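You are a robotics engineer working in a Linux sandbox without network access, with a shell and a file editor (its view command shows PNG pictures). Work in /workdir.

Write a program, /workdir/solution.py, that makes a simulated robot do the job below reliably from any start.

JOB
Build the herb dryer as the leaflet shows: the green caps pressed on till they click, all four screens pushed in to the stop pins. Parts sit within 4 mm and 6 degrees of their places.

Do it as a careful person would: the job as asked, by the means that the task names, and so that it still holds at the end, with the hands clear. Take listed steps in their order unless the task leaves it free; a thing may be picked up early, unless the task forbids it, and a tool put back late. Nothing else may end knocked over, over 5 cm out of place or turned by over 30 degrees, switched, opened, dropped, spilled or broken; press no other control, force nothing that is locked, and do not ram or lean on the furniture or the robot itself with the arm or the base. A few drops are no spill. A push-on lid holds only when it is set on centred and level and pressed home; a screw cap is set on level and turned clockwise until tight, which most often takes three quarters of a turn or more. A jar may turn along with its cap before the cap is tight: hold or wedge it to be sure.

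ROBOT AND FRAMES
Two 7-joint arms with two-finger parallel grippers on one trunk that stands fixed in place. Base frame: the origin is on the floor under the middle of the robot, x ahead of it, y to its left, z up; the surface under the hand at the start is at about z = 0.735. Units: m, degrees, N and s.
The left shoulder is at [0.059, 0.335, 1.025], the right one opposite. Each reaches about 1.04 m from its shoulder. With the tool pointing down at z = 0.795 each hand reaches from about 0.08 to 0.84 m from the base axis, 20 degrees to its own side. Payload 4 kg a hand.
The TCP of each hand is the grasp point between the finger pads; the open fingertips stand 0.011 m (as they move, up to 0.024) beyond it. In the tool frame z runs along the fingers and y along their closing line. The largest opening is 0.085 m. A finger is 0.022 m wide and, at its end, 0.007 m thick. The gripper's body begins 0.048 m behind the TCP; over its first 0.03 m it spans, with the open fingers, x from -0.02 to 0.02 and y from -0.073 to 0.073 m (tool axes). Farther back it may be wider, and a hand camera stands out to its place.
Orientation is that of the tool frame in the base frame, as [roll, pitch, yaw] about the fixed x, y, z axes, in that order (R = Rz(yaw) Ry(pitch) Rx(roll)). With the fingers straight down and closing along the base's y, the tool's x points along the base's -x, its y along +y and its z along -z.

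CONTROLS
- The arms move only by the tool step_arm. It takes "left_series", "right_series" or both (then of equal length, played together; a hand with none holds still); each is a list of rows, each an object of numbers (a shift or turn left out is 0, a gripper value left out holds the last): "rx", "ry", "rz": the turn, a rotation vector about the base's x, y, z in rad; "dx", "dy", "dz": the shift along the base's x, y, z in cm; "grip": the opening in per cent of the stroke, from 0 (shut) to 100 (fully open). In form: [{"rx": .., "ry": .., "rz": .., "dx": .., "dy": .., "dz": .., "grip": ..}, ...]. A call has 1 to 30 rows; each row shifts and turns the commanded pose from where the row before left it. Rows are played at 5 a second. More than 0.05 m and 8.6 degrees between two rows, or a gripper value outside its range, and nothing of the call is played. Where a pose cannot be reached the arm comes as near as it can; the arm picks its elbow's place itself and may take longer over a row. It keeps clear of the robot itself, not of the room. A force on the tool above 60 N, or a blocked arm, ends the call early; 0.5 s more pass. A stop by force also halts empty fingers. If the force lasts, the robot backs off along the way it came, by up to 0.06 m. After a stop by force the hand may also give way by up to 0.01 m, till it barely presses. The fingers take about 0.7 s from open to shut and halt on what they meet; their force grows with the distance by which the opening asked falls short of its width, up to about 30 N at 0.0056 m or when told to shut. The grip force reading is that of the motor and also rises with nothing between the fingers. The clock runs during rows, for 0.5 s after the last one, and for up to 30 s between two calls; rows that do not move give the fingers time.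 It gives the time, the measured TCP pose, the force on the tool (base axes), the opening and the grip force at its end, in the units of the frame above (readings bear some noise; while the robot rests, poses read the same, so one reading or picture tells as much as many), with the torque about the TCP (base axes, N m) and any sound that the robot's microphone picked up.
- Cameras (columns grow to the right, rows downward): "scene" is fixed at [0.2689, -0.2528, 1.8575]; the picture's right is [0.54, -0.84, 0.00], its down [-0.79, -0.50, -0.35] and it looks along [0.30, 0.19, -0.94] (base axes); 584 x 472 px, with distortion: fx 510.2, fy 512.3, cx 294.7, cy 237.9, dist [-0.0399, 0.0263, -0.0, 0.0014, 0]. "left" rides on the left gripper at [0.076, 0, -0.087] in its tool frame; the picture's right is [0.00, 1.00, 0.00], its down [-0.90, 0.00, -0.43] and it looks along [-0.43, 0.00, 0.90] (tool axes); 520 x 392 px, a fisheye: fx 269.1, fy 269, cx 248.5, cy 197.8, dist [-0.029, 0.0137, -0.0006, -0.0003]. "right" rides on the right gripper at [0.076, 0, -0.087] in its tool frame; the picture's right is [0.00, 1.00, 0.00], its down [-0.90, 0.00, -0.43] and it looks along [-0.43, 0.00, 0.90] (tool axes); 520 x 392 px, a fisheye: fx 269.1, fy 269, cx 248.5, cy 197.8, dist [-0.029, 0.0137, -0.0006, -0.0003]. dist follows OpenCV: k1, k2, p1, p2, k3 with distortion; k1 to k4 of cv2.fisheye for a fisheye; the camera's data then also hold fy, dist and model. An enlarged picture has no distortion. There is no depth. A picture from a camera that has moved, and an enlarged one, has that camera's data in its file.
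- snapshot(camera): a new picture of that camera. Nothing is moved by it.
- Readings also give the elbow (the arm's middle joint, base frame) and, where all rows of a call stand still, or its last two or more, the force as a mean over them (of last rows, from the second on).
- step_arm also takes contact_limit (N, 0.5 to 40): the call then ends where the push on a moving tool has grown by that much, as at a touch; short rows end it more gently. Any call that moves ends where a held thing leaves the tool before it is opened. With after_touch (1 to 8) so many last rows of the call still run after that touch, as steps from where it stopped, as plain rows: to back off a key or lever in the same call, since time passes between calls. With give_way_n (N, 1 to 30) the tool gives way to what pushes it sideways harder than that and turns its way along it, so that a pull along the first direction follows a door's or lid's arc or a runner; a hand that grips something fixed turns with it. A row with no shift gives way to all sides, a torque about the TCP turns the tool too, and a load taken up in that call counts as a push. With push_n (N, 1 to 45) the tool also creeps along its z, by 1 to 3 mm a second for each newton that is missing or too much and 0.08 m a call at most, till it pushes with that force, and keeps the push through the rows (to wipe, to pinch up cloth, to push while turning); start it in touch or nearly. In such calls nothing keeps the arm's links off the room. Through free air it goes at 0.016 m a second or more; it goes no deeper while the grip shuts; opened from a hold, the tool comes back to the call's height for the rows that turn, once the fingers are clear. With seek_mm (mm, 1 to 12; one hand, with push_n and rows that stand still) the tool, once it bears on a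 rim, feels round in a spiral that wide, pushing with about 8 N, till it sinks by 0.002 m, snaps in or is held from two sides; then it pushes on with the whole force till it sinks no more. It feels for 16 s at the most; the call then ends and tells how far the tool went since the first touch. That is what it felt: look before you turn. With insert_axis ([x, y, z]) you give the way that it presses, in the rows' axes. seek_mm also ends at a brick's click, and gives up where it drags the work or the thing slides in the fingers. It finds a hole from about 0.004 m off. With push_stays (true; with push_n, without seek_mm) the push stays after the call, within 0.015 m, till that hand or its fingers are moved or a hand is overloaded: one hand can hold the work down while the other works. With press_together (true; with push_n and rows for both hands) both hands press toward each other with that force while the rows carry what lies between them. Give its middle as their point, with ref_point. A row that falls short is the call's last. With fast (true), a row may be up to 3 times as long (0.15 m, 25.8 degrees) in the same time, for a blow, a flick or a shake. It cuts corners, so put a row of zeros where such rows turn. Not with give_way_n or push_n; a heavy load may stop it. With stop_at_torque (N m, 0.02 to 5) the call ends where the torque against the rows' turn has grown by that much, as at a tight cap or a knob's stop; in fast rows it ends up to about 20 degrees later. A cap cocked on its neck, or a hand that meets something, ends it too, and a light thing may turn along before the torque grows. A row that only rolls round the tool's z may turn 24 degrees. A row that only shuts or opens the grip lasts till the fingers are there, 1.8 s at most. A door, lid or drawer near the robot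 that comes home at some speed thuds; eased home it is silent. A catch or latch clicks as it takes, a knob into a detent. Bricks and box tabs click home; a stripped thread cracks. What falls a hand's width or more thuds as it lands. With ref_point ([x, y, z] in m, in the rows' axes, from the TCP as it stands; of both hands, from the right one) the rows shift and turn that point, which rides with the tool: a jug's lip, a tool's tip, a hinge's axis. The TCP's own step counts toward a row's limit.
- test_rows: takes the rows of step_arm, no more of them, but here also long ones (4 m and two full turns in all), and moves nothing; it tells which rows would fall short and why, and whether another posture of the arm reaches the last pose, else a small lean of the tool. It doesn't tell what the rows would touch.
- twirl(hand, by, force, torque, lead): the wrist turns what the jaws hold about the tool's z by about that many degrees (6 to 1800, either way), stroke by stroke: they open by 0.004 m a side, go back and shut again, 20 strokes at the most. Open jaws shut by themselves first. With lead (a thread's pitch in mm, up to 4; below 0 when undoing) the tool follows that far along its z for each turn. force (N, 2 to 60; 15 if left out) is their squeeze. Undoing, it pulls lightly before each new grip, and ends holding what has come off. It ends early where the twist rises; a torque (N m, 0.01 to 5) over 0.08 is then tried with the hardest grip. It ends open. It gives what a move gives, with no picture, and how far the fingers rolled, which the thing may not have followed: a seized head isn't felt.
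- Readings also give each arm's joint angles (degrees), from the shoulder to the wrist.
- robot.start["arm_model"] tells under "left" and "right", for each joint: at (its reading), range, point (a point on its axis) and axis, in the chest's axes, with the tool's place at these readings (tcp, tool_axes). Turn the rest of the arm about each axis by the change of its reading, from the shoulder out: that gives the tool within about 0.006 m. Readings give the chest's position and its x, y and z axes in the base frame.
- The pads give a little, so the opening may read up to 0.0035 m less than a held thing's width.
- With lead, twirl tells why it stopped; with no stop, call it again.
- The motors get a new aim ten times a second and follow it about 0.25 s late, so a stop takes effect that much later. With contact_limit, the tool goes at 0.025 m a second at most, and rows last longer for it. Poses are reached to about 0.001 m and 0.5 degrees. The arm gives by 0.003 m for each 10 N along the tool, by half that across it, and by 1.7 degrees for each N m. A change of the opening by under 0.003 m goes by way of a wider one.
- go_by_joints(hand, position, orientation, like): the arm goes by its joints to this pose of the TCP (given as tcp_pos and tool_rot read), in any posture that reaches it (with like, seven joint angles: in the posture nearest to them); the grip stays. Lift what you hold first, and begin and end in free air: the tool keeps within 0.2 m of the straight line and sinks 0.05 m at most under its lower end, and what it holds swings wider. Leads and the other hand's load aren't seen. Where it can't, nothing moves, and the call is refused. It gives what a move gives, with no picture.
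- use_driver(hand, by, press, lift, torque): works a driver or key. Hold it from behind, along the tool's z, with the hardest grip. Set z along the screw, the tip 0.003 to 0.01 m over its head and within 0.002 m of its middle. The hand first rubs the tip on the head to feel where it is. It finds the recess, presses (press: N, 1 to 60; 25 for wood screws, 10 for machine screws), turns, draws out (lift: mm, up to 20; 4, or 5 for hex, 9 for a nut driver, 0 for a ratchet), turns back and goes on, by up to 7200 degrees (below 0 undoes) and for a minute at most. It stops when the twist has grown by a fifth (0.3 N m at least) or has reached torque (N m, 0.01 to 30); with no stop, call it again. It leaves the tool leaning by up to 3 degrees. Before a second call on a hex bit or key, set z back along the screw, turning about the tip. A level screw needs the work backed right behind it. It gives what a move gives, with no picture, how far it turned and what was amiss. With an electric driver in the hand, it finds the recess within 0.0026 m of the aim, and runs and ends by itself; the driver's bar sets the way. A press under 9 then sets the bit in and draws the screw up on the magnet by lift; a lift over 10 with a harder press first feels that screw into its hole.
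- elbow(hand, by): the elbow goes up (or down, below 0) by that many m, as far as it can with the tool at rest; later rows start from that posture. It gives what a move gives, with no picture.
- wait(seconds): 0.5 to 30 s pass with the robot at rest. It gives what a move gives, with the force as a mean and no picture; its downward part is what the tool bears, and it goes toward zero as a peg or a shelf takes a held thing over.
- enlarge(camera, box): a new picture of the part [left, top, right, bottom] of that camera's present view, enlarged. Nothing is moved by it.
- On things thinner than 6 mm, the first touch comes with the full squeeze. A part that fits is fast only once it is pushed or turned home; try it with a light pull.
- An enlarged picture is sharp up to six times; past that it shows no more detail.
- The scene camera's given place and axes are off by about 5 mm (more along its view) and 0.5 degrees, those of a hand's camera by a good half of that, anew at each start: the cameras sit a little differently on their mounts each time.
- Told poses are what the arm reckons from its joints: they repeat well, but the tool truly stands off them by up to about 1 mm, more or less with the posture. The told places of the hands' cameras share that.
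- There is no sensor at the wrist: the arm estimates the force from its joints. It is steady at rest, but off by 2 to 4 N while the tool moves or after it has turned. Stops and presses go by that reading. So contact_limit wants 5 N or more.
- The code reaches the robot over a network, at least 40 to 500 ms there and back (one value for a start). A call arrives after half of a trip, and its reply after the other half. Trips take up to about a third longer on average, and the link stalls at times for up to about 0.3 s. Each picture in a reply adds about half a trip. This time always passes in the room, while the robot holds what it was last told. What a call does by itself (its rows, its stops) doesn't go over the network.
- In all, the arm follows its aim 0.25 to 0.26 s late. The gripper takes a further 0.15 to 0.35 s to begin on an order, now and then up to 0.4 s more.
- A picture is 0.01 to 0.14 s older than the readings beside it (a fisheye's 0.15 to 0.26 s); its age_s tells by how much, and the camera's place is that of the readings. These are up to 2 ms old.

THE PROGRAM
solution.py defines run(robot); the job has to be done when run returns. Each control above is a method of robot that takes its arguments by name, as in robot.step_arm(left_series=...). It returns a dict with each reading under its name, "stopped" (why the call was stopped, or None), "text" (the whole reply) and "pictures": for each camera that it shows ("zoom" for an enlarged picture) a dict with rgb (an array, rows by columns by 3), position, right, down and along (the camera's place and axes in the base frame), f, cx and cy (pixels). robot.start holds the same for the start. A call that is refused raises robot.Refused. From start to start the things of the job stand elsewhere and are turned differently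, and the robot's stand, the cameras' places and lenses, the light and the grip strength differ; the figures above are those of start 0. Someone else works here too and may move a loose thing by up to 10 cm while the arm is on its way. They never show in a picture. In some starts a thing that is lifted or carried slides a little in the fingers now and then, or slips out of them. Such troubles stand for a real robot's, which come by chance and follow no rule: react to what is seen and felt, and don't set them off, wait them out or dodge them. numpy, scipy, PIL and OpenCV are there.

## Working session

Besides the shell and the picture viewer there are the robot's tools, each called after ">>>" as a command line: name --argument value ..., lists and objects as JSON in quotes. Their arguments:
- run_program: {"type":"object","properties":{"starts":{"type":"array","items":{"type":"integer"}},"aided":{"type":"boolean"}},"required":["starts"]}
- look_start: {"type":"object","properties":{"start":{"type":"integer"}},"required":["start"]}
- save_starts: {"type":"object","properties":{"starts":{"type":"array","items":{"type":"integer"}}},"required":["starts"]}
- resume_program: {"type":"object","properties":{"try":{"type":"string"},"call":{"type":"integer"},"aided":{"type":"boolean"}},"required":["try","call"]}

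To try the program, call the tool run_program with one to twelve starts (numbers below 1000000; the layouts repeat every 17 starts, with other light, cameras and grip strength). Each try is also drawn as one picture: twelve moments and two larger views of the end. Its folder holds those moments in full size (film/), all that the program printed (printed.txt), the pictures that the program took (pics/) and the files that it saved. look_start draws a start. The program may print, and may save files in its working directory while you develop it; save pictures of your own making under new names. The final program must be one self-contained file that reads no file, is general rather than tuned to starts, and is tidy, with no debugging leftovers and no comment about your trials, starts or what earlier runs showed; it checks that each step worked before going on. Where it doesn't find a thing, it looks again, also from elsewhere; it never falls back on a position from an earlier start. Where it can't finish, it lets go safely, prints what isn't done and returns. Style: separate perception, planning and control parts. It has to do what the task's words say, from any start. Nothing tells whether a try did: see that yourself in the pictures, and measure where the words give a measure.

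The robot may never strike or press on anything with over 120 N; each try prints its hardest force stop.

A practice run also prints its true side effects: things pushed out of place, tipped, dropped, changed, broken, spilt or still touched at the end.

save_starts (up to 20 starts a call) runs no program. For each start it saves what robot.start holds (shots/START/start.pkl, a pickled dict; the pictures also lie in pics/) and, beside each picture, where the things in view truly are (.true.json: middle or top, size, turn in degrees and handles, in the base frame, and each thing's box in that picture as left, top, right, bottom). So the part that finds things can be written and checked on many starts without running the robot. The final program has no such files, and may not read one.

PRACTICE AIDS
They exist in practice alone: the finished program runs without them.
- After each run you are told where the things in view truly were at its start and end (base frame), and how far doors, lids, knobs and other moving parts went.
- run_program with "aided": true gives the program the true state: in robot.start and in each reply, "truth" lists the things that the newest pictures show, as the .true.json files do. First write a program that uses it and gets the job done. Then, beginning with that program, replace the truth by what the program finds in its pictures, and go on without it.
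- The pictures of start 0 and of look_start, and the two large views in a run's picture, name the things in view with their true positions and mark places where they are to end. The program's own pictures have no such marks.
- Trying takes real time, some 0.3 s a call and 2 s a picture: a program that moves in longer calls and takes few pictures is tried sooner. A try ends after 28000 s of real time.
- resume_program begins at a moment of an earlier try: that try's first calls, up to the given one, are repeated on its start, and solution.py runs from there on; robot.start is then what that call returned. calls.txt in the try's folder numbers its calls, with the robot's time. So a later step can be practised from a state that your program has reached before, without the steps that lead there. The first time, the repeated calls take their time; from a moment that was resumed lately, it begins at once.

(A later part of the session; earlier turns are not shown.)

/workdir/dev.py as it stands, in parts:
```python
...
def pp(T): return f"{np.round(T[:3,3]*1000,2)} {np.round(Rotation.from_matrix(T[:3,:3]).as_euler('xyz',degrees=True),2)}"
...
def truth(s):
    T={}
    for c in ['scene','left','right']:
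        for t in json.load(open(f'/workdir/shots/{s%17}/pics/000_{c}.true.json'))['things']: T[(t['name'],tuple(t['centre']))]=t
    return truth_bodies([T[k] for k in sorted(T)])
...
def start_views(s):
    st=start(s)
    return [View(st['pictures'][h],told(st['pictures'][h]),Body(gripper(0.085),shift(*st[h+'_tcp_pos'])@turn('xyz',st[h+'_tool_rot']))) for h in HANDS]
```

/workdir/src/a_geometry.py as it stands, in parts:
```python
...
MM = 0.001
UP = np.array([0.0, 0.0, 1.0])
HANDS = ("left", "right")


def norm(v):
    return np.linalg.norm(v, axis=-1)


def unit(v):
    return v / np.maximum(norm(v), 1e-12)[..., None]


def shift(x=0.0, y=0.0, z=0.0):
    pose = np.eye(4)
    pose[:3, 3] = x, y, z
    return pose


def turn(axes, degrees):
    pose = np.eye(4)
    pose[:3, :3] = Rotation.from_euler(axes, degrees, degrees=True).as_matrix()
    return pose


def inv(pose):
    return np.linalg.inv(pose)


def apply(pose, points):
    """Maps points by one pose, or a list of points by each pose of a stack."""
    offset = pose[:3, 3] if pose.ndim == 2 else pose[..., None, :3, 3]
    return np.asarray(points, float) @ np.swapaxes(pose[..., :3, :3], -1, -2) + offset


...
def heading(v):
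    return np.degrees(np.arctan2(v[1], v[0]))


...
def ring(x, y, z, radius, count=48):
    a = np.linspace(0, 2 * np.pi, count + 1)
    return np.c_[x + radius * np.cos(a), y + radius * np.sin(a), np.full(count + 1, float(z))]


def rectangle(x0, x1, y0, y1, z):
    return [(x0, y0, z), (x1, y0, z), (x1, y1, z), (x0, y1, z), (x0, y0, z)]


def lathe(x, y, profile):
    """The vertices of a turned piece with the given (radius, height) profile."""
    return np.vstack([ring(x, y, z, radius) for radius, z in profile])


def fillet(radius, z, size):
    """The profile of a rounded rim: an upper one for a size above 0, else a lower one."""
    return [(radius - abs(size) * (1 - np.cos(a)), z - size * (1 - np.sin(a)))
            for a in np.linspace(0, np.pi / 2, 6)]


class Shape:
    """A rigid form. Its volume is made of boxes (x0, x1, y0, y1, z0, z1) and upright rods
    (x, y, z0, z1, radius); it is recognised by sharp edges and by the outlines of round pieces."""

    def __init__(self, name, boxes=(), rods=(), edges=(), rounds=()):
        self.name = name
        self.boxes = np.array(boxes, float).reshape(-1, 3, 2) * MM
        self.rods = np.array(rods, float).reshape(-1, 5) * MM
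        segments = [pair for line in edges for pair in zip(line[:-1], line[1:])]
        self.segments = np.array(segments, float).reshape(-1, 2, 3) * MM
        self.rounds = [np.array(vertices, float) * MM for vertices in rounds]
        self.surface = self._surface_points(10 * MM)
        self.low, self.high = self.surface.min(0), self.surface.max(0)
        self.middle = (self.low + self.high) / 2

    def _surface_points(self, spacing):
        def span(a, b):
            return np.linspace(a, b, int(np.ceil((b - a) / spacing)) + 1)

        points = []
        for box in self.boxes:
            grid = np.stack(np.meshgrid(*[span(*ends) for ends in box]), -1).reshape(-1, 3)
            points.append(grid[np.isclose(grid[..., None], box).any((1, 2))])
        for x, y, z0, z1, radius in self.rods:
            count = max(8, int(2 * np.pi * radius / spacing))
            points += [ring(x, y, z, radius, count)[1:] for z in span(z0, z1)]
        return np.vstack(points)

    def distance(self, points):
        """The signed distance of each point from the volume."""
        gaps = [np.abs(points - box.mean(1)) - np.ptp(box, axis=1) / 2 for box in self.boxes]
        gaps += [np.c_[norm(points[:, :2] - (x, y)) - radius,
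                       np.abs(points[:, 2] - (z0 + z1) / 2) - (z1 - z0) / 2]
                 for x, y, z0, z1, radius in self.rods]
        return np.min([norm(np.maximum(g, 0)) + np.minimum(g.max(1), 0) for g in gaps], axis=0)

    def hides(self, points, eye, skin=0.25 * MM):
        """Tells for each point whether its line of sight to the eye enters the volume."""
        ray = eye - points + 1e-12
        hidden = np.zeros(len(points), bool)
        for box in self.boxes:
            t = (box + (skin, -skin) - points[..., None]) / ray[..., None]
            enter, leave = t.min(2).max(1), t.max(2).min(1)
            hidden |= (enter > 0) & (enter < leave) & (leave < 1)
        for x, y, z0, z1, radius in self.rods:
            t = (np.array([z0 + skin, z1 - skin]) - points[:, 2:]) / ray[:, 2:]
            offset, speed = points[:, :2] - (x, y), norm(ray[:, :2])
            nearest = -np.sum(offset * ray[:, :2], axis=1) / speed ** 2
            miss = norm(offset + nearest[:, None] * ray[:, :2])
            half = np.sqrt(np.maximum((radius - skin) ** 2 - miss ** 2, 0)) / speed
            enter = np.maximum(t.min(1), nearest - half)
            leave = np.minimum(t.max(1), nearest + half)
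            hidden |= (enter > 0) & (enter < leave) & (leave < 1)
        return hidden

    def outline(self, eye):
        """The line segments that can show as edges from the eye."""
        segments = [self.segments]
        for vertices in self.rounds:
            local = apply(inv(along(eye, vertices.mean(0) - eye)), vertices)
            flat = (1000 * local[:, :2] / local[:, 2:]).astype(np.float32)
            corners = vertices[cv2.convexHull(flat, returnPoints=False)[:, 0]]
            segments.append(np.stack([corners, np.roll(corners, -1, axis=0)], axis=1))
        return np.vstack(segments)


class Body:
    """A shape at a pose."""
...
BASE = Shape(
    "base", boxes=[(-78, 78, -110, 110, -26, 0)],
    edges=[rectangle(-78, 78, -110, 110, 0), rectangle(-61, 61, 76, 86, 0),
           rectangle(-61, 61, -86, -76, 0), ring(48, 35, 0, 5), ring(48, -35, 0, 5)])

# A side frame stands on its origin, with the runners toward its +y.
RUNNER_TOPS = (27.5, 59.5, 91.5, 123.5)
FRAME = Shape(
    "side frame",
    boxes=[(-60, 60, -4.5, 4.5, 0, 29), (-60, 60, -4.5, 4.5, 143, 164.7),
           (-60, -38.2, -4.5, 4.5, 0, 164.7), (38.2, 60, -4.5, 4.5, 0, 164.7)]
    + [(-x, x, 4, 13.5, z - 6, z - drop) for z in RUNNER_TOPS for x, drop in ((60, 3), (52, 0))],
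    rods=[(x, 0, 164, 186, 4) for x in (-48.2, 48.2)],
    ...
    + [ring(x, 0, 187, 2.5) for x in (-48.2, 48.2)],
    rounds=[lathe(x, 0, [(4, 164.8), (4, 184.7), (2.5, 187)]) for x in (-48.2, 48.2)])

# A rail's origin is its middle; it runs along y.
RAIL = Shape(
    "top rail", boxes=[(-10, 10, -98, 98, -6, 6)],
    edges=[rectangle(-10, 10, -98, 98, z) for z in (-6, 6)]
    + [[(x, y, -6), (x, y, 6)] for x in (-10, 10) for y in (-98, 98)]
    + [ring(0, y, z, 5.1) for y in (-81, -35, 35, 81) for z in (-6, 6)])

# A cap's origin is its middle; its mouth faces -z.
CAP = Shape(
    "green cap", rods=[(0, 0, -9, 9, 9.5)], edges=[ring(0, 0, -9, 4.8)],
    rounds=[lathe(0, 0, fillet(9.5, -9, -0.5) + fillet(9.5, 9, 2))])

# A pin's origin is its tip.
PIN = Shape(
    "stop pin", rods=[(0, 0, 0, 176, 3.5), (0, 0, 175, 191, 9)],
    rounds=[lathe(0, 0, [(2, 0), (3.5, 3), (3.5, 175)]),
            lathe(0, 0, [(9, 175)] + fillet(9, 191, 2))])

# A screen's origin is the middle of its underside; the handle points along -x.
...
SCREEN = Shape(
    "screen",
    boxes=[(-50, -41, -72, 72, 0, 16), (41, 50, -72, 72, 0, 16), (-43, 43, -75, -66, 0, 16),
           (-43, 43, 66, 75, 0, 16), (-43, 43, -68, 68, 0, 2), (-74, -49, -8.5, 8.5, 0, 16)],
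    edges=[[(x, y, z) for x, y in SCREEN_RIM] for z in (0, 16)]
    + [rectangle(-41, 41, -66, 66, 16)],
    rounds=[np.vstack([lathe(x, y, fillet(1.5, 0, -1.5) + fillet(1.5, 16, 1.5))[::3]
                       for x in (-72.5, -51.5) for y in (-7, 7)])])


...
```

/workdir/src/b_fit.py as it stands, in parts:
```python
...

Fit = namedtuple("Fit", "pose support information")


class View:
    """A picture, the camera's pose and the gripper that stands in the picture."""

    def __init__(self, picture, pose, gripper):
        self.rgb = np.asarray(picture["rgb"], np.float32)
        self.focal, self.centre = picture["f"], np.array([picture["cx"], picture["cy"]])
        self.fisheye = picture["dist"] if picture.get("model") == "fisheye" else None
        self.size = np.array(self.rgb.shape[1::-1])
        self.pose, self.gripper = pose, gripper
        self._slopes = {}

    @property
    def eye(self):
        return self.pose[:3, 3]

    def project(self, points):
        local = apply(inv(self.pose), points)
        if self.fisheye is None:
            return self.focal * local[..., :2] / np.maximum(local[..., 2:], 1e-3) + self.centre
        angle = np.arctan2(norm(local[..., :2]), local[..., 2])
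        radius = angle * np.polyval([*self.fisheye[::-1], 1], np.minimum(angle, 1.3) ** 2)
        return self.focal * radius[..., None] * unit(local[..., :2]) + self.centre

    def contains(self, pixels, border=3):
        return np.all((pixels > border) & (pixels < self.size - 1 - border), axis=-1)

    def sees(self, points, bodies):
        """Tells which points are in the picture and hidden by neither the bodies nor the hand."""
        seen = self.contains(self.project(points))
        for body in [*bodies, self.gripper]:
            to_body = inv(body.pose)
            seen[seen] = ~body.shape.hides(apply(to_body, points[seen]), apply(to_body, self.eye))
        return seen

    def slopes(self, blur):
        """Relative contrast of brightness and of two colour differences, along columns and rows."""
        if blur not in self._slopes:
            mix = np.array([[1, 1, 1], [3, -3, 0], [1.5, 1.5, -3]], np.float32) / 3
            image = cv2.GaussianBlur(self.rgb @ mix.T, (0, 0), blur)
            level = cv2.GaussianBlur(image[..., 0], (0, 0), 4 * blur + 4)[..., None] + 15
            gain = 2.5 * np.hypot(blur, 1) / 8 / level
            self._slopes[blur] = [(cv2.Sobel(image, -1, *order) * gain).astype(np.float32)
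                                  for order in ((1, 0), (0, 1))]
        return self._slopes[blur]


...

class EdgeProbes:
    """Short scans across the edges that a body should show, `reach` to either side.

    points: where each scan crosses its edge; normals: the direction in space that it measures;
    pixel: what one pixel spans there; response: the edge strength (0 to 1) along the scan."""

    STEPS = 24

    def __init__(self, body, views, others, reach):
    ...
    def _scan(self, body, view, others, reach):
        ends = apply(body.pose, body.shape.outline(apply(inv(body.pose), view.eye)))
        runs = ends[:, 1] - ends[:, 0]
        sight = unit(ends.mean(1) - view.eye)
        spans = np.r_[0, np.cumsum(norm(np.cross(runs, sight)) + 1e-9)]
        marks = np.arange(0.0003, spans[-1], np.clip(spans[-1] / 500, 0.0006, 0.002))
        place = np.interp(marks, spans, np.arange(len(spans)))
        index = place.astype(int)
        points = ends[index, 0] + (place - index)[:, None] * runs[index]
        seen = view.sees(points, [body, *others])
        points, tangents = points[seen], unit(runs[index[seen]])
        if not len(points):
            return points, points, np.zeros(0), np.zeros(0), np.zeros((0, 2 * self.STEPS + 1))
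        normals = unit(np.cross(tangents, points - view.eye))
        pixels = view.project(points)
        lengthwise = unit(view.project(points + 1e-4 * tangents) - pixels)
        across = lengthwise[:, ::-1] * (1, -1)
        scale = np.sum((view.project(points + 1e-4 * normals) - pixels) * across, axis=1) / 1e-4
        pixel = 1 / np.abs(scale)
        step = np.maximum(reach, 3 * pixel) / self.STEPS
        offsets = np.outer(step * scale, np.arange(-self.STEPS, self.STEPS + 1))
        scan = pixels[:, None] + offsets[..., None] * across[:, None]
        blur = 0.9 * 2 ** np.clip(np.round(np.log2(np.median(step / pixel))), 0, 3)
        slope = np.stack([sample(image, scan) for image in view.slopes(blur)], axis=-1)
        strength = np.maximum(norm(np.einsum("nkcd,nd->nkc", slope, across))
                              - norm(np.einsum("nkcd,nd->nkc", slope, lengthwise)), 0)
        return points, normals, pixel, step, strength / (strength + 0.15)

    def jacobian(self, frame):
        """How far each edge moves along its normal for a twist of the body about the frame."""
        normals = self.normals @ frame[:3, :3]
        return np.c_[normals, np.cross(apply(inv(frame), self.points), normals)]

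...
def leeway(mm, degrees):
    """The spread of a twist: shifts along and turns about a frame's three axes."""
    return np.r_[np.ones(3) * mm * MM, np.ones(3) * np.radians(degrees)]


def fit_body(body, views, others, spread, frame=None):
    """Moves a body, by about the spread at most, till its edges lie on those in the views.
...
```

```bash
cd /workdir && python3 - <<'EOF'
s=open('src/a_geometry.py').read()
a=s.index('class Shape:');b=s.index('    def distance(self, points):')
s=s[:a]+'''class Shape:
    """A rigid form.

    Its volume is made of boxes (x0, x1, y0, y1, z0, z1) and upright rods (x, y, z0, z1, radius).
    It is recognised by sharp edges, by the outlines of round pieces and by the colours at points
    inside it. It can lie in the attitudes of `rests` and is the same after each of `twins`."""

    def __init__(self, name, boxes=(), rods=(), edges=(), rounds=(), colours=None, rests=(LEVEL,),
                 twins=(LEVEL,)):
        self.name, self.rests, self.twins = name, rests, np.array(twins)
        self.boxes = np.array(boxes, float).reshape(-1, 3, 2) * MM
        self.rods = np.array(rods, float).reshape(-1, 5) * MM
        segments = [pair for line in edges for pair in zip(line[:-1], line[1:])]
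        self.segments = np.array(segments, float).reshape(-1, 2, 3) * MM
        self.rounds = [np.array(vertices, float) * MM for vertices in rounds]
        self.colours = {name: np.array(at, float) * MM for name, at in (colours or {}).items()}
        bounds = np.array([*self.boxes, *[[(x - r, x + r), (y - r, y + r), (z0, z1)]
                                          for x, y, z0, z1, r in self.rods]])
        self.corners = np.array([corner for box in bounds for corner in itertools.product(*box)])
        self.low, self.high = self.corners.min(0), self.corners.max(0)
        self.middle, self.radius = (self.low + self.high) / 2, norm(self.high - self.low) / 2

    @functools.cached_property
    def surface(self):
        """Points on the volume's skin, closer together on small pieces."""
        def span(a, b):
            return np.linspace(a, b, int(np.ceil((b - a) / (10 * MM) + 0.5)) + 1)

        points = []
        for box in self.boxes:
            grid = np.stack(np.meshgrid(*[span(*ends) for ends in box]), -1).reshape(-1, 3)
            points.append(grid[np.isclose(grid[..., None], box).any((1, 2))])
        for x, y, z0, z1, radius in self.rods:
            count = max(12, int(2 * np.pi * radius / (10 * MM)))
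            points += [ring(x, y, z, radius, count)[1:] for z in span(z0, z1)]
        return np.vstack(points)

    def lying(self, rest):
        """The pose in which it lies on the plane z = 0, with its middle over the origin."""
        x, y, _ = apply(rest, self.middle)
        return shift(-x, -y, -apply(rest, self.surface)[:, 2].min()) @ rest

'''+s[b:]
a=s.index('    def hides(');b=s.index('    def outline(')
s=s[:a]+'''    def hides(self, points, eye, own=False, skin=0.25 * MM):
        """Tells for each point whether its line of sight to the eye runs through the volume.
        The shape's own points are not hidden by the piece that they lie in."""
        ray = eye - points + 1e-12
        crossings = []
        for box in self.boxes:
            t = (box + (skin, -skin) - points[..., None]) / ray[..., None]
            crossings.append((t.min(2).max(1), t.max(2).min(1)))
        for x, y, z0, z1, radius in self.rods:
            t = (np.array([z0 + skin, z1 - skin]) - points[:, 2:]) / ray[:, 2:]
            offset, speed = points[:, :2] - (x, y), norm(ray[:, :2])
            nearest = -np.sum(offset * ray[:, :2], axis=1) / speed ** 2
            miss = norm(offset + nearest[:, None] * ray[:, :2])
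            half = np.sqrt(np.maximum((radius - skin) ** 2 - miss ** 2, 0)) / speed
            crossings.append((np.maximum(t.min(1), nearest - half),
                              np.minimum(t.max(1), nearest + half)))
        return np.any([((enter if own else leave) > 0) & (enter < leave) & (leave < 1)
                       for enter, leave in crossings], axis=0)

'''+s[b:]
s=s.replace('''HANDS = ("left", "right")
''','''LEVEL = np.eye(4)
HANDS = ("left", "right")
''')
s=s.replace('''    @property
    def surface(self):
        return apply(self.pose, self.shape.surface)
''','''    @property
    def surface(self):
        return apply(self.pose, self.shape.surface)

    def distance(self, points, horizon):
        """The signed distance of each point from the body, up to the horizon."""
        local = apply(inv(self.pose), points)
        near = np.all((local > self.shape.low - horizon) & (local < self.shape.high + horizon), -1)
        distances = np.full(near.shape, float(horizon))
        if near.any():
            distances[near] = np.minimum(self.shape.distance(local[near]), horizon)
        return distances

    def hides(self, points, eye, own=False):
        return self.shape.hides(apply(inv(self.pose), points), apply(inv(self.pose), eye), own)

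    def edge_points(self, eye, spacing=None):
        """Evenly spaced points on the edges that face the eye, and the edges' directions."""
        ends = apply(self.pose, self.shape.outline(apply(inv(self.pose), eye)))
        runs = ends[:, 1] - ends[:, 0]
        spans = np.r_[0, np.cumsum(norm(np.cross(runs, unit(ends.mean(1) - eye))) + 1e-9)]
        spacing = spacing or np.clip(spans[-1] / 500, 0.6 * MM, 2 * MM)
        place = np.interp(np.arange(0.3 * MM, spans[-1], spacing), spans, np.arange(len(spans)))
        index = place.astype(int)
        points = ends[index, 0] + (place - index)[:, None] * runs[index]
        shown = ~self.hides(points, eye, own=True)
        return points[shown], unit(runs[index[shown]])


ROUND = [turn("z", angle) for angle in range(0, 360, 15)]
''')
s=s.replace('''           rectangle(-61, 61, -86, -76, 0), ring(48, 35, 0, 5), ring(48, -35, 0, 5)])
''','''           rectangle(-61, 61, -86, -76, 0), ring(48, 35, 0, 5), ring(48, -35, 0, 5)],
    colours={"brown": list(itertools.product((-70, 0, 70), (-100, -50, 0, 50, 100), (-1,)))})

# The work board with its holders, and the table with its walls, are given in the base's frame.
BOARD_TOP, TABLE_TOP = -26, -35
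FRAME_HOLDER, PIN_HOLDER = (10, 340), (-105, 340)
BOARD = Shape(
    "work board",
    boxes=[(-210, 90, -400, 400, TABLE_TOP, BOARD_TOP)]
    + [(-41, 61, y - 5, y + 5, BOARD_TOP, -7) for y in (-350, -330, 330, 350)]
    + [(-119, -91, y - 14, y + 14, BOARD_TOP, 19) for y in (-340, 340)])
TABLE = Shape("table", boxes=[(-250, 550, -570, 630, -200, TABLE_TOP)])
WALL = Shape("wall", boxes=[(-1000, 550, 620, 900, -200, 1200)])

# The leaflet stands on the middle of its lower edge and leans back.
LEAFLET = Shape(
    "leaflet", boxes=[(0, 30, -210, 210, 0, 300)], rests=[turn("y", 30)],
    edges=[[(0, -210, 150), (0, -210, 0), (0, 210, 0), (0, 210, 150)]],
    colours={"white": [(0, y, z) for y in range(-200, 201, 50) for z in (8, 20)]})
''')
s=s.replace('''    rounds=[lathe(x, 0, [(4, 164.8), (4, 184.7), (2.5, 187)]) for x in (-48.2, 48.2)])
''','''    rounds=[lathe(x, 0, [(4, 164.8), (4, 184.7), (2.5, 187)]) for x in (-48.2, 48.2)],
    colours={"yellow": [(x, 0, z) for x in (-49, 49) for z in (12, 40, 72, 104, 150)],
             "brown": [(0, 9, z - 3) for z in RUNNER_TOPS[1:]]},
    rests=[turn("x", 90), turn("x", -90)])
''')
s=s.replace('''    + [ring(0, y, z, 5.1) for y in (-81, -35, 35, 81) for z in (-6, 6)])
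''','''    + [ring(0, y, z, 5.1) for y in (-81, -35, 35, 81) for z in (-6, 6)],
    colours={"brown": [(0, y, 0) for y in (-92, -65, -50, -15, 15, 50, 65, 92)]},
    rests=[LEVEL, turn("y", 90)], twins=[LEVEL] + [turn(axis, 180) for axis in "xyz"])
''')
s=s.replace('''    rounds=[lathe(0, 0, fillet(9.5, -9, -0.5) + fillet(9.5, 9, 2))])
''','''    rounds=[lathe(0, 0, fillet(9.5, -9, -0.5) + fillet(9.5, 9, 2))],
    colours={"green": ring(0, 0, 0, 5.5, 6)[1:]},
    rests=[LEVEL, turn("y", 90), turn("y", 180)], twins=ROUND)
''')
s=s.replace('''            lathe(0, 0, [(9, 175)] + fillet(9, 191, 2))])
''','''            lathe(0, 0, [(9, 175)] + fillet(9, 191, 2))],
    colours={"red": ring(0, 0, 183, 4, 4)[1:]}, rests=[turn("y", 88.2)], twins=ROUND)
''')
s=s.replace('''                       for x in (-72.5, -51.5) for y in (-7, 7)])])
''','''                       for x in (-72.5, -51.5) for y in (-7, 7)])],
    colours={"yellow": [(x, y, 8) for x in (-45.5, 45.5) for y in (-55, -25, 25, 55)]
             + [(x, y, 8) for x in (-25, 25) for y in (-70.5, 70.5)], "brown": [(-62, 0, 8)]},
    rests=[LEVEL, turn("x", 180), turn("y", 90)])
''')
open('src/a_geometry.py','w').write(s)

s=open('src/b_fit.py').read()
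a=s.index('Fit = namedtuple');b=s.index('class EdgeProbes')
s=s[:a]+'''Fit = namedtuple("Fit", "pose support information")

# Ranges of redness and of yellowness, counted from the colour of the work board.
COLOURS = {"brown": ((0.08, 0.33), (-0.35, 0.6)), "yellow": ((-0.2, 0.05), (0.08, 2)),
           "green": ((-9, -0.3), (-0.12, 2)), "red": ((0.5, 9), (-2, 2)),
           "white": ((-0.07, 0.06), (-0.4, -0.12))}


def sample(image, pixels):
    pixels = pixels.astype(np.float32)
    return cv2.remap(image, pixels[..., 0], pixels[..., 1], cv2.INTER_CUBIC)


def tint(rgb):
    """Redness and yellowness; neither changes much with shade."""
    red, green, blue = np.moveaxis(np.log(np.maximum(rgb, 0) + 4.0), -1, 0)
    return np.stack([red - green - 0.45 * (green - blue), green - blue], axis=-1)


def wood_tint(rgb):
    """The tint of the pale wood, which is the commonest yellowish thing in a wide picture."""
    tints = tint(cv2.blur(np.asarray(rgb, np.float32), (3, 3)))[np.mean(rgb, axis=-1) > 50]
    return np.median(tints[tints[:, 1] > np.percentile(tints[:, 1], 97) - 0.25], axis=0)


def has_colour(tints, name):
    low, high = np.transpose(COLOURS[name])
    return np.all((tints > low) & (tints < high), axis=-1)


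def contrast(rgb, blur):
    """Relative slopes of brightness and of two colour differences, along columns and rows."""
    mix = np.array([[1, 1, 1], [3, -3, 0], [1.5, 1.5, -3]], np.float32) / 3
    image = cv2.GaussianBlur(rgb @ mix.T, (0, 0), blur)
    level = np.maximum(cv2.GaussianBlur(image[..., 0], (0, 0), 4 * blur + 4), 0)[..., None] + 15
    gain = 2.5 * np.hypot(blur, 1) / 8 / level
    return [(cv2.Sobel(image, -1, *order) * gain).astype(np.float32) for order in ((1, 0), (0, 1))]


def edge_response(slopes, across):
    """How clearly (0 to 1) the slopes show an edge that lies across the given direction."""
    u, v = across[..., :1], across[..., 1:]
    strength = np.maximum(norm(u * slopes[0] + v * slopes[1])
                          - norm(v * slopes[0] - u * slopes[1]), 0)
    return strength / (strength + 0.15)


class View:
    """A picture with the camera's pose, the gripper that stands in it and the board's tint."""

    def __init__(self, picture, pose, hand, board_tint):
        self.rgb = np.asarray(picture["rgb"], np.float32)
        self.focal, self.centre = picture["f"], np.array([picture["cx"], picture["cy"]])
        self.fisheye = picture["dist"] if picture.get("model") == "fisheye" else None
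        self.size = np.array(self.rgb.shape[1::-1])
        self.pose, self.hand, self.board_tint = pose, hand, board_tint
        self._slopes = {}

    @property
    def eye(self):
        return self.pose[:3, 3]

    def project(self, points):
        local = apply(inv(self.pose), points)
        if self.fisheye is None:
            return self.focal * local[..., :2] / np.maximum(local[..., 2:], 1e-3) + self.centre
        angle = np.arctan2(norm(local[..., :2]), local[..., 2])
        radius = angle * np.polyval([*self.fisheye[::-1], 1], np.minimum(angle, 1.3) ** 2)
        return self.focal * radius[..., None] * unit(local[..., :2]) + self.centre

    def sees(self, points, bodies):
        """Tells which points are in the picture and hidden by neither the bodies nor the hand."""
        pixels = self.project(points)
        seen = np.all((pixels > 3) & (pixels < self.size - 4), axis=-1)
        for body in [self.hand, *bodies]:
            seen[seen] = ~body.hides(points[seen], self.eye)
        return seen

    def slopes(self, blur):
        if blur not in self._slopes:
            self._slopes[blur] = contrast(self.rgb, blur)
        return self._slopes[blur]

    def colours(self, points):
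        """The mean colour of a few pixels around each point."""
        patch = self.project(points)[:, None] + ring(0, 0, 0, 1.2, 6)[1:, :2]
        return sample(self.rgb, patch).mean(1)


'''+s[b:]
a=s.index('        ends = apply(body.pose, body.shape.outline');b=s.index('        if not len(points):')
s=s[:a]+'''        points, tangents = body.edge_points(view.eye)
        seen = view.sees(points, others)
        points, tangents = points[seen], tangents[seen]
'''+s[b:]
s=s.replace('''        lengthwise = unit(view.project(points + 1e-4 * tangents) - pixels)
        across = lengthwise[:, ::-1] * (1, -1)
''','''        across = unit(view.project(points + 1e-4 * tangents) - pixels)[:, ::-1] * (1, -1)
''')
a=s.index('        slope = np.stack([sample');b=s.index('    def jacobian')
s=s[:a]+'''        slopes = [sample(image, scan) for image in view.slopes(blur)]
        return points, normals, pixel, step, edge_response(slopes, across[:, None])

'''+s[b:]
open('src/b_fit.py','w').write(s)
EOF
cat > src/c_find.py <<'EOF'


def colour_match(body, views, others):
    """The share of a body's sample points that show their colour, for its worst colour."""
    shares = []
    for name, points in body.shape.colours.items():
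        points = apply(body.pose, points)
        hits = np.concatenate([has_colour(tint(view.colours(points)) - view.board_tint, name)
                               [view.sees(points, others)] for view in views])
        if len(hits):
            shares.append(hits.mean())
    return min(shares, default=0.0)


class FlatMap:
    """Several views laid over each other on one level plane, as maps of edges and colours."""

    CELL = 2 * MM
    DIRECTIONS = 8

    def __init__(self, views, plane, bounds, bodies):
        grid = np.meshgrid(*[np.arange(*ends, self.CELL) for ends in bounds], 0.0)
        self.cells = np.stack(grid, axis=-1)[:, :, 0]
        points = apply(plane, self.cells)
        across = ring(0, 0, 0, 1, 2 * self.DIRECTIONS)[:self.DIRECTIONS, :2].astype(np.float32)
        weights, total = 1e-3, 0.4e-3
        for view in views:
            coarse = points[1::3, 1::3]
            seen = view.sees(coarse.reshape(-1, 3), bodies).reshape(coarse.shape[:2])
            weight = (seen * unit(view.eye - coarse)[..., 2] ** 6).astype(np.float32)
            weight = cv2.resize(weight, points.shape[1::-1])
            flat = sample(view.rgb, view.project(points))
            slopes, tints = contrast(flat, 0.8), tint(flat) - view.board_tint
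            layers = [cv2.dilate(edge_response(slopes, direction), None) for direction in across]
            layers += [has_colour(tints, name).astype(np.float32) for name in COLOURS]
            weights, total = weights + weight, total + weight * np.array(layers)
        layers = np.array([cv2.GaussianBlur(layer, (0, 0), 0.7) for layer in total / weights])
        self.edges = layers[:self.DIRECTIONS]
        self.colours = dict(zip(COLOURS, layers[self.DIRECTIONS:]))

    def match(self, points, tangents, colours):
        """For each cell, how well a pattern of edges and colours fits when it is centred there."""
        def shifted(layer, point):
            move = np.c_[np.eye(2), -np.round(point[:2] / self.CELL)]
            return cv2.warpAffine(layer, move, layer.shape[::-1], flags=cv2.INTER_NEAREST)

        score = np.mean([sum(shifted(self.colours[name], point) for point in at) / len(at)
                         for name, at in colours.items()], axis=0)
        score[score < 0.55] = 0
        rows, columns = np.nonzero(score)
        bins = np.round(heading(tangents.T) / 180 * self.DIRECTIONS).astype(int) % self.DIRECTIONS
        x, y = np.round(points[:, :2] / self.CELL).astype(int).T
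        score[rows, columns] *= self.edges[
            bins, np.clip(rows[:, None] + y, 0, score.shape[0] - 1),
            np.clip(columns[:, None] + x, 0, score.shape[1] - 1)].mean(1)
        return score


def likely_poses(shape, rest, views, ground, bounds, bodies, count=6):
    """The best places for a shape that lies on a level ground, as (score, pose)."""
    model = Body(shape, shape.lying(rest))
    points, tangents = model.edge_points(0.4 * UP, min(shape.radius / 8, 5 * MM))
    level = np.abs(points[:, 2] - points[:, 2:]) < 4 * MM
    common = level.sum(1) > 0.6 * level.sum(1).max()
    chosen = level[np.argmax(np.where(common, points[:, 2], -1))]
    flat = FlatMap(views, ground @ shift(z=np.median(points[chosen, 2])), bounds, bodies)
    yaws = [turn("z", yaw) for yaw in ([0] if shape is CAP else range(0, 360, 3))]
    best, best_yaw = np.zeros(flat.cells.shape[:2]), np.zeros(flat.cells.shape[:2], int)
    for index, yaw in enumerate(yaws):
        score = flat.match(apply(yaw, points[chosen]), apply(yaw, tangents[chosen]),
                           {name: apply(yaw @ model.pose, at) for name, at in shape.colours.items()})
        best_yaw[score > best] = index
        best = np.maximum(best, score)
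    found = []
    while len(found) < count and best.max() > 0.1:
        cell = np.unravel_index(best.argmax(), best.shape)
        pose = ground @ shift(*flat.cells[cell]) @ yaws[best_yaw[cell]] @ model.pose
        found.append((best[cell], pose))
        best[norm(flat.cells - flat.cells[cell]) < 16 * MM] = 0
    return found
EOF
python3 - <<'EOF'
s=open('/workdir/dev.py').read()
s=s.replace("turn('xyz',st[h+'_tool_rot']))) for h","turn('xyz',st[h+'_tool_rot'])),wood_tint(st['pictures'][h]['rgb'])) for h")
open('/workdir/dev.py','w').write(s)
EOF
cat > t8.py <<'EOF'
from dev import *
for s in range(17):
    Bs=truth(s);B=Bs[0].pose;out=''
    for v in start_views(s):
        P=apply(B,np.random.default_rng(0).uniform([-.2,-.39,-.0255],[.08,.39,-.0255],(600,3)));P=P[v.sees(P,Bs)]
        ref=np.median(tint(v.colours(P)),0);t=time.time()
        c=likely_poses(BASE,LEVEL,[v],shift(z=0.744),((0.2,0.95),(-0.5,0.5)),[],2)
        out+=f' | {(v.board_tint-ref).round(2)} {[round(a,2) for a,_ in c]} {pp(inv(B)@c[0][1]) if c else None} {time.time()-t:.1f}'
    print(s,out.replace('np.float64',''))
EOF
python3 t8.py
```

```text
0  | [ 0. -0.] [(0.25), (0.25)] [-47.  -4.   0.] [  0.   0. 180.] 6.1 | [0.02 0.08] [(0.26), (0.26)] [-49.   6.   0.] [0. 0. 0.] 4.4
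1  | [0.   0.01] [(0.27), (0.26)] [-49. -10.   0.] [0. 0. 0.] 3.8 | [0.01 0.01] [(0.25), (0.25)] [-51. -66.   0.] [   0.    0. -171.] 2.8
2  | [ 0.04 -0.03] [(0.22), (0.22)] [ 39. -22.   0.] [ 0.  0. 30.] 1.8 | [0.02 0.06] [(0.21), (0.21)] [ 1. 52.  0.] [0. 0. 0.] 2.4
3  | [ 0. -0.] [(0.21), (0.2)] [-75. -48.   0.] [0. 0. 0.] 2.1 | [0.01 0.01] [(0.2), (0.2)] [-73. -62.   0.] [0. 0. 6.] 2.2
4  | [ 0. -0.] [(0.26), (0.25)] [-27.  20.   0.] [ 0.  0. 87.] 2.5 | [0.02 0.03] [(0.27), (0.26)] [-39.  42.   0.] [ 0.  0. -3.] 3.3
5  | [-0.    0.03] [(0.26), (0.26)] [-61. 106.   0.] [ 0.  0. 90.] 2.5 | [0.01 0.03] [(0.27), (0.27)] [-123.   -8.    0.] [ 0.  0. 87.] 2.9
6  | [-0.    0.04] [(0.23), (0.23)] [-167.   12.    0.] [ 0.  0. 87.] 2.3 | [0.02 0.02] [(0.24), (0.24)] [-49. -52.   0.] [0. 0. 0.] 3.1
7  | [0. 0.] [(0.25), (0.24)] [-71. 100.   0.] [ 0.  0. 90.] 2.8 | [0.01 0.01] [(0.24), (0.24)] [-49.   4.   0.] [0. 0. 0.] 3.0
8  | [0. 0.] [(0.24), (0.22)] [-47. -10.   0.] [  0.   0. 180.] 2.7 | [0.01 0.03] [(0.23), (0.23)] [-51.  52.   0.] [0. 0. 0.] 2.1
9  | [ 0.   -0.02] [(0.25), (0.25)] [ 67. -12.   0.] [ 0.  0. -3.] 2.5 | [0.01 0.03] [(0.25), (0.25)] [-65. -60.   0.] [ 0.  0. -3.] 3.1
10  | [0.01 0.01] [(0.22), (0.22)] [-15. -26.   0.] [  0.   0. -33.] 3.0 | [0.02 0.06] [(0.21), (0.21)] [11. 84.  0.] [ 0.  0. -9.] 2.7
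11  | [0.   0.01] [(0.28), (0.27)] [-47. -18.   0.] [  0.   0. 180.] 4.1 | [0.01 0.02] [(0.25), (0.25)] [-45.  60.   0.] [ 0.  0. -6.] 3.3
12  | [0.   0.01] [(0.26), (0.24)] [-43.  -8.   0.] [  0.   0. 180.] 3.0 | [0.01 0.04] [(0.25), (0.24)] [-45. -48.   0.] [0. 0. 0.] 3.0
13  | [0.   0.01] [(0.28), (0.27)] [-121.   -2.    0.] [ 0.  0. -3.] 2.6 | [0.01 0.04] [(0.26), (0.26)] [-117.  -14.    0.] [   0.    0. -177.] 2.7
14  | [ 0. -0.] [(0.23), (0.23)] [-45. -48.   0.] [0. 0. 0.] 2.6 | [0.02 0.06] [(0.28), (0.26)] [-125.  -12.    0.] [   0.    0. -177.] 5.7
15  | [-0.    0.02] [(0.27), (0.27)] [-63. 100.   0.] [ 0.  0. 90.] 4.8 | [0.01 0.02] [(0.25), (0.24)] [-49. -48.   0.] [0. 0. 0.] 3.9
16  | [ 0.01 -0.01] [(0.24), (0.24)] [-47.  -4.   0.] [  0.   0. 180.] 3.2 | [0.02 0.03] [(0.25), (0.24)] [-45.  58.   0.] [ 0.  0. -6.] 3.6
```

```bash
cd /workdir && python3 - <<'EOF'
s=open('src/c_find.py').read()
s=s.replace('''        bins = np.round(heading(tangents.T) / 180 * self.DIRECTIONS).astype(int) % self.DIRECTIONS
''','''        across = (heading(tangents.T) + 90) / 180
        bins = np.round(across * self.DIRECTIONS).astype(int) % self.DIRECTIONS
''').replace("score[score < 0.55] = 0","score[score < 0.65] = 0")
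open('src/c_find.py','w').write(s)
EOF
python3 t8.py | sed 's/  */ /g'
cat > t9.py <<'EOF'
from dev import *
import sys
for s in map(int,sys.argv[1:]):
    Bs=truth(s);B=Bs[0].pose;V=start_views(s)
    for v in V:
        f=fit_body(Bs[0],[v],Bs[1:],leeway((6,6,3),(0.3,0.3,1)));v.pose=B@inv(f.pose)@v.pose
    known=[b for b in Bs if b.shape in (BASE,FRAME,PIN)]+[Body(BOARD,B)]
    for shape in (LEAFLET,SCREEN,RAIL,CAP):
        t=time.time();out=''
        for lv in (BOARD_TOP,TABLE_TOP)[shape is LEAFLET:][:1]:
            c=likely_poses(shape,shape.rests[0],V,B@shift(z=lv*MM),((-0.27,0.4),(-0.57,0.62)),known)
            for sc,P in c:
                T=[b for b in Bs if b.shape is shape]
                if not T: out+=f' {sc:.2f}:{np.round((inv(B)@P)[:2,3]*1e3)}/{heading(P[:,0]):.0f}';continue
                b=min(T,key=lambda b:norm(b.middle-Body(shape,P).middle))
                out+=f' {sc:.2f}:{norm(b.middle-Body(shape,P).middle)*1e3:.0f}'+(f'/{heading((inv(b.pose)@P)[:,0]):.0f}' if shape is not CAP else '')
        print(s,shape.name,f'{time.time()-t:.1f}s',out)
EOF
python3 t9.py 0 2 7 9 14
```

```text
0 | [ 0. -0.] [(0.74), (0.45)] [-1. 2. 0.] [0. 0. 0.] 2.4 | [0.02 0.08] [(0.66), (0.47)] [-3. 0. 0.] [0. 0. 0.] 1.7
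1 | [0. 0.01] [(0.64), (0.46)] [-3. -4. 0.] [0. 0. 0.] 2.4 | [0.01 0.01] [(0.62), (0.42)] [-7. 2. 0.] [0. 0. 0.] 1.8
2 | [ 0.04 -0.03] [(0.5), (0.35)] [-5. 2. 0.] [0. 0. 0.] 2.0 | [0.02 0.06] [(0.62), (0.44)] [ 5. -2. 0.] [0. 0. 0.] 2.1
3 | [ 0. -0.] [(0.78), (0.38)] [-1. 2. 0.] [0. 0. 0.] 2.1 | [0.01 0.01] [(0.75), (0.4)] [-3. -4. 0.] [0. 0. 0.] 2.5
4 | [ 0. -0.] [(0.65), (0.43)] [-3. 0. 0.] [0. 0. 0.] 2.5 | [0.02 0.03] [(0.7), (0.45)] [-3. -4. 0.] [0. 0. 0.] 2.0
5 | [-0. 0.03] [(0.75), (0.47)] [1. 4. 0.] [0. 0. 0.] 1.4 | [0.01 0.03] [(0.76), (0.46)] [-3. -2. 0.] [0. 0. 0.] 2.0
6 | [-0. 0.04] [(0.77), (0.49)] [-1. 2. 0.] [0. 0. 0.] 1.6 | [0.02 0.02] [(0.76), (0.47)] [-5. -2. 0.] [0. 0. 0.] 2.0
7 | [0. 0.] [(0.71), (0.46)] [ 3. -8. 0.] [0. 0. 0.] 2.1 | [0.01 0.01] [(0.62), (0.43)] [-5. -2. 0.] [0. 0. 0.] 1.9
8 | [0. 0.] [(0.74), (0.44)] [-3. -6. 0.] [0. 0. 0.] 1.8 | [0.01 0.03] [(0.78), (0.46)] [-9. -2. 0.] [0. 0. 0.] 1.9
9 | [ 0. -0.02] [(0.67), (0.43)] [3. 0. 0.] [0. 0. 0.] 1.8 | [0.01 0.03] [(0.75), (0.43)] [-1. -4. 0.] [0. 0. 0.] 2.0
10 | [0.01 0.01] [(0.73), (0.45)] [-3. -4. 0.] [0. 0. 0.] 1.9 | [0.02 0.06] [(0.71), (0.43)] [-3. 0. 0.] [0. 0. 0.] 1.8
11 | [0. 0.01] [(0.71), (0.49)] [ 1. -10. 0.] [0. 0. 0.] 2.4 | [0.01 0.02] [(0.64), (0.44)] [1. 2. 0.] [0. 0. 0.] 1.8
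12 | [0. 0.01] [(0.78), (0.46)] [ 3. -2. 0.] [0. 0. 0.] 1.5 | [0.01 0.04] [(0.75), (0.45)] [-1. -2. 0.] [0. 0. 0.] 1.3
13 | [0. 0.01] [(0.73), (0.47)] [-3. 0. 0.] [0. 0. 0.] 1.2 | [0.01 0.04] [(0.74), (0.46)] [-3. -6. 0.] [0. 0. 0.] 1.5
14 | [ 0. -0.] [(0.75), (0.46)] [-5. 6. 0.] [0. 0. 0.] 1.5 | [0.02 0.06] [(0.78), (0.48)] [-7. 0. 0.] [0. 0. 0.] 1.8
15 | [-0. 0.02] [(0.78), (0.48)] [1. 0. 0.] [0. 0. 0.] 1.8 | [0.01 0.02] [(0.7), (0.47)] [-3. 0. 0.] [0. 0. 0.] 2.0
16 | [ 0.01 -0.01] [(0.75), (0.46)] [-3. 2. 0.] [0. 0. 0.] 3.3 | [0.02 0.03] [(0.75), (0.49)] [-1. 0. 0.] [0. 0. 0.] 3.4
0 leaflet 3.2s  0.55:[162. -87.]/-6 0.50:[162. -69.]/-6 0.49:[ 158. -119.]/-6 0.47:[ 160. -103.]/-6 0.47:[166. -45.]/-6 0.47:[ 156. -135.]/-6
0 screen 2.5s  0.77:1/0 0.74:1/0 0.70:5/0 0.40:17/9 0.40:16/-9 0.39:17/6
0 top rail 1.9s  0.67:3/0 0.65:1/0 0.46:24/180 0.45:20/0 0.43:22/0 0.41:24/180
0 green cap 1.0s  0.65:13 0.63:13 0.61:13 0.44:1
2 leaflet 2.1s  0.53:[206.  63.]/-3 0.45:[206.  45.]/-3 0.45:[208.  93.]/-3 0.43:[210. 113.]/-3 0.42:[204.  13.]/-3 0.38:[246.  57.]/-177
2 screen 2.1s  0.72:0/1 0.72:1/0 0.69:5/1 0.51:10/0 0.47:16/-5 0.38:17/9
2 top rail 1.8s  0.68:5/180 0.67:1/0 0.52:17/180 0.51:23/180 0.43:24/0 0.43:44/0
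2 green cap 1.1s  0.58:29 0.51:14 0.47:14 0.46:18 0.43:18 0.29:35
7 leaflet 2.4s  0.53:[206. -70.]/0 0.50:[206. -86.]/0 0.45:[206. -54.]/0 0.43:[ 206. -102.]/0 0.43:[206. -38.]/0 0.42:[206. -20.]/0
7 screen 2.3s  0.76:1/0 0.70:3/0 0.68:7/-3 0.59:5/0 0.43:9/3 0.41:16/-9
7 top rail 1.9s  0.63:2/0 0.61:1/0 0.45:16/0 0.44:16/0 0.43:24/0 0.41:22/180
7 green cap 1.2s  0.64:9 0.64:12 0.60:24 0.53:11
9 leaflet 2.3s  0.62:[231.  72.]/9 0.55:[233.  56.]/9 0.53:[227.  94.]/9 0.49:[225. 110.]/9 0.47:[235.  40.]/9 0.47:[223. 126.]/9
9 screen 2.1s  0.69:1/0 0.68:3/-2 0.61:1/-2 0.44:22/178 0.39:16/-8 0.37:45/169
9 top rail 1.8s  0.69:1/-0 0.68:12/179 0.57:18/-178 0.48:23/-178 0.47:25/-180 0.47:16/-0
9 green cap 1.1s  0.77:4 0.70:11 0.67:13 0.61:1
14 leaflet 2.3s  0.56:[222. -85.]/3 0.53:[ 224. -135.]/3 0.53:[ 222. -101.]/3 0.52:[222. -69.]/3 0.51:[220. -53.]/3 0.50:[ 224. -117.]/3
14 screen 2.0s  0.72:3/0 0.67:7/1 0.55:8/-3 0.39:11/-8 0.38:16/9 0.35:298/90
14 top rail 1.7s  0.68:2/0 0.64:0/0 0.46:15/180 0.44:19/0 0.42:435/0 0.42:24/0
14 green cap 1.0s  0.74:1 0.70:14 0.61:27 0.60:13 0.53:3
```

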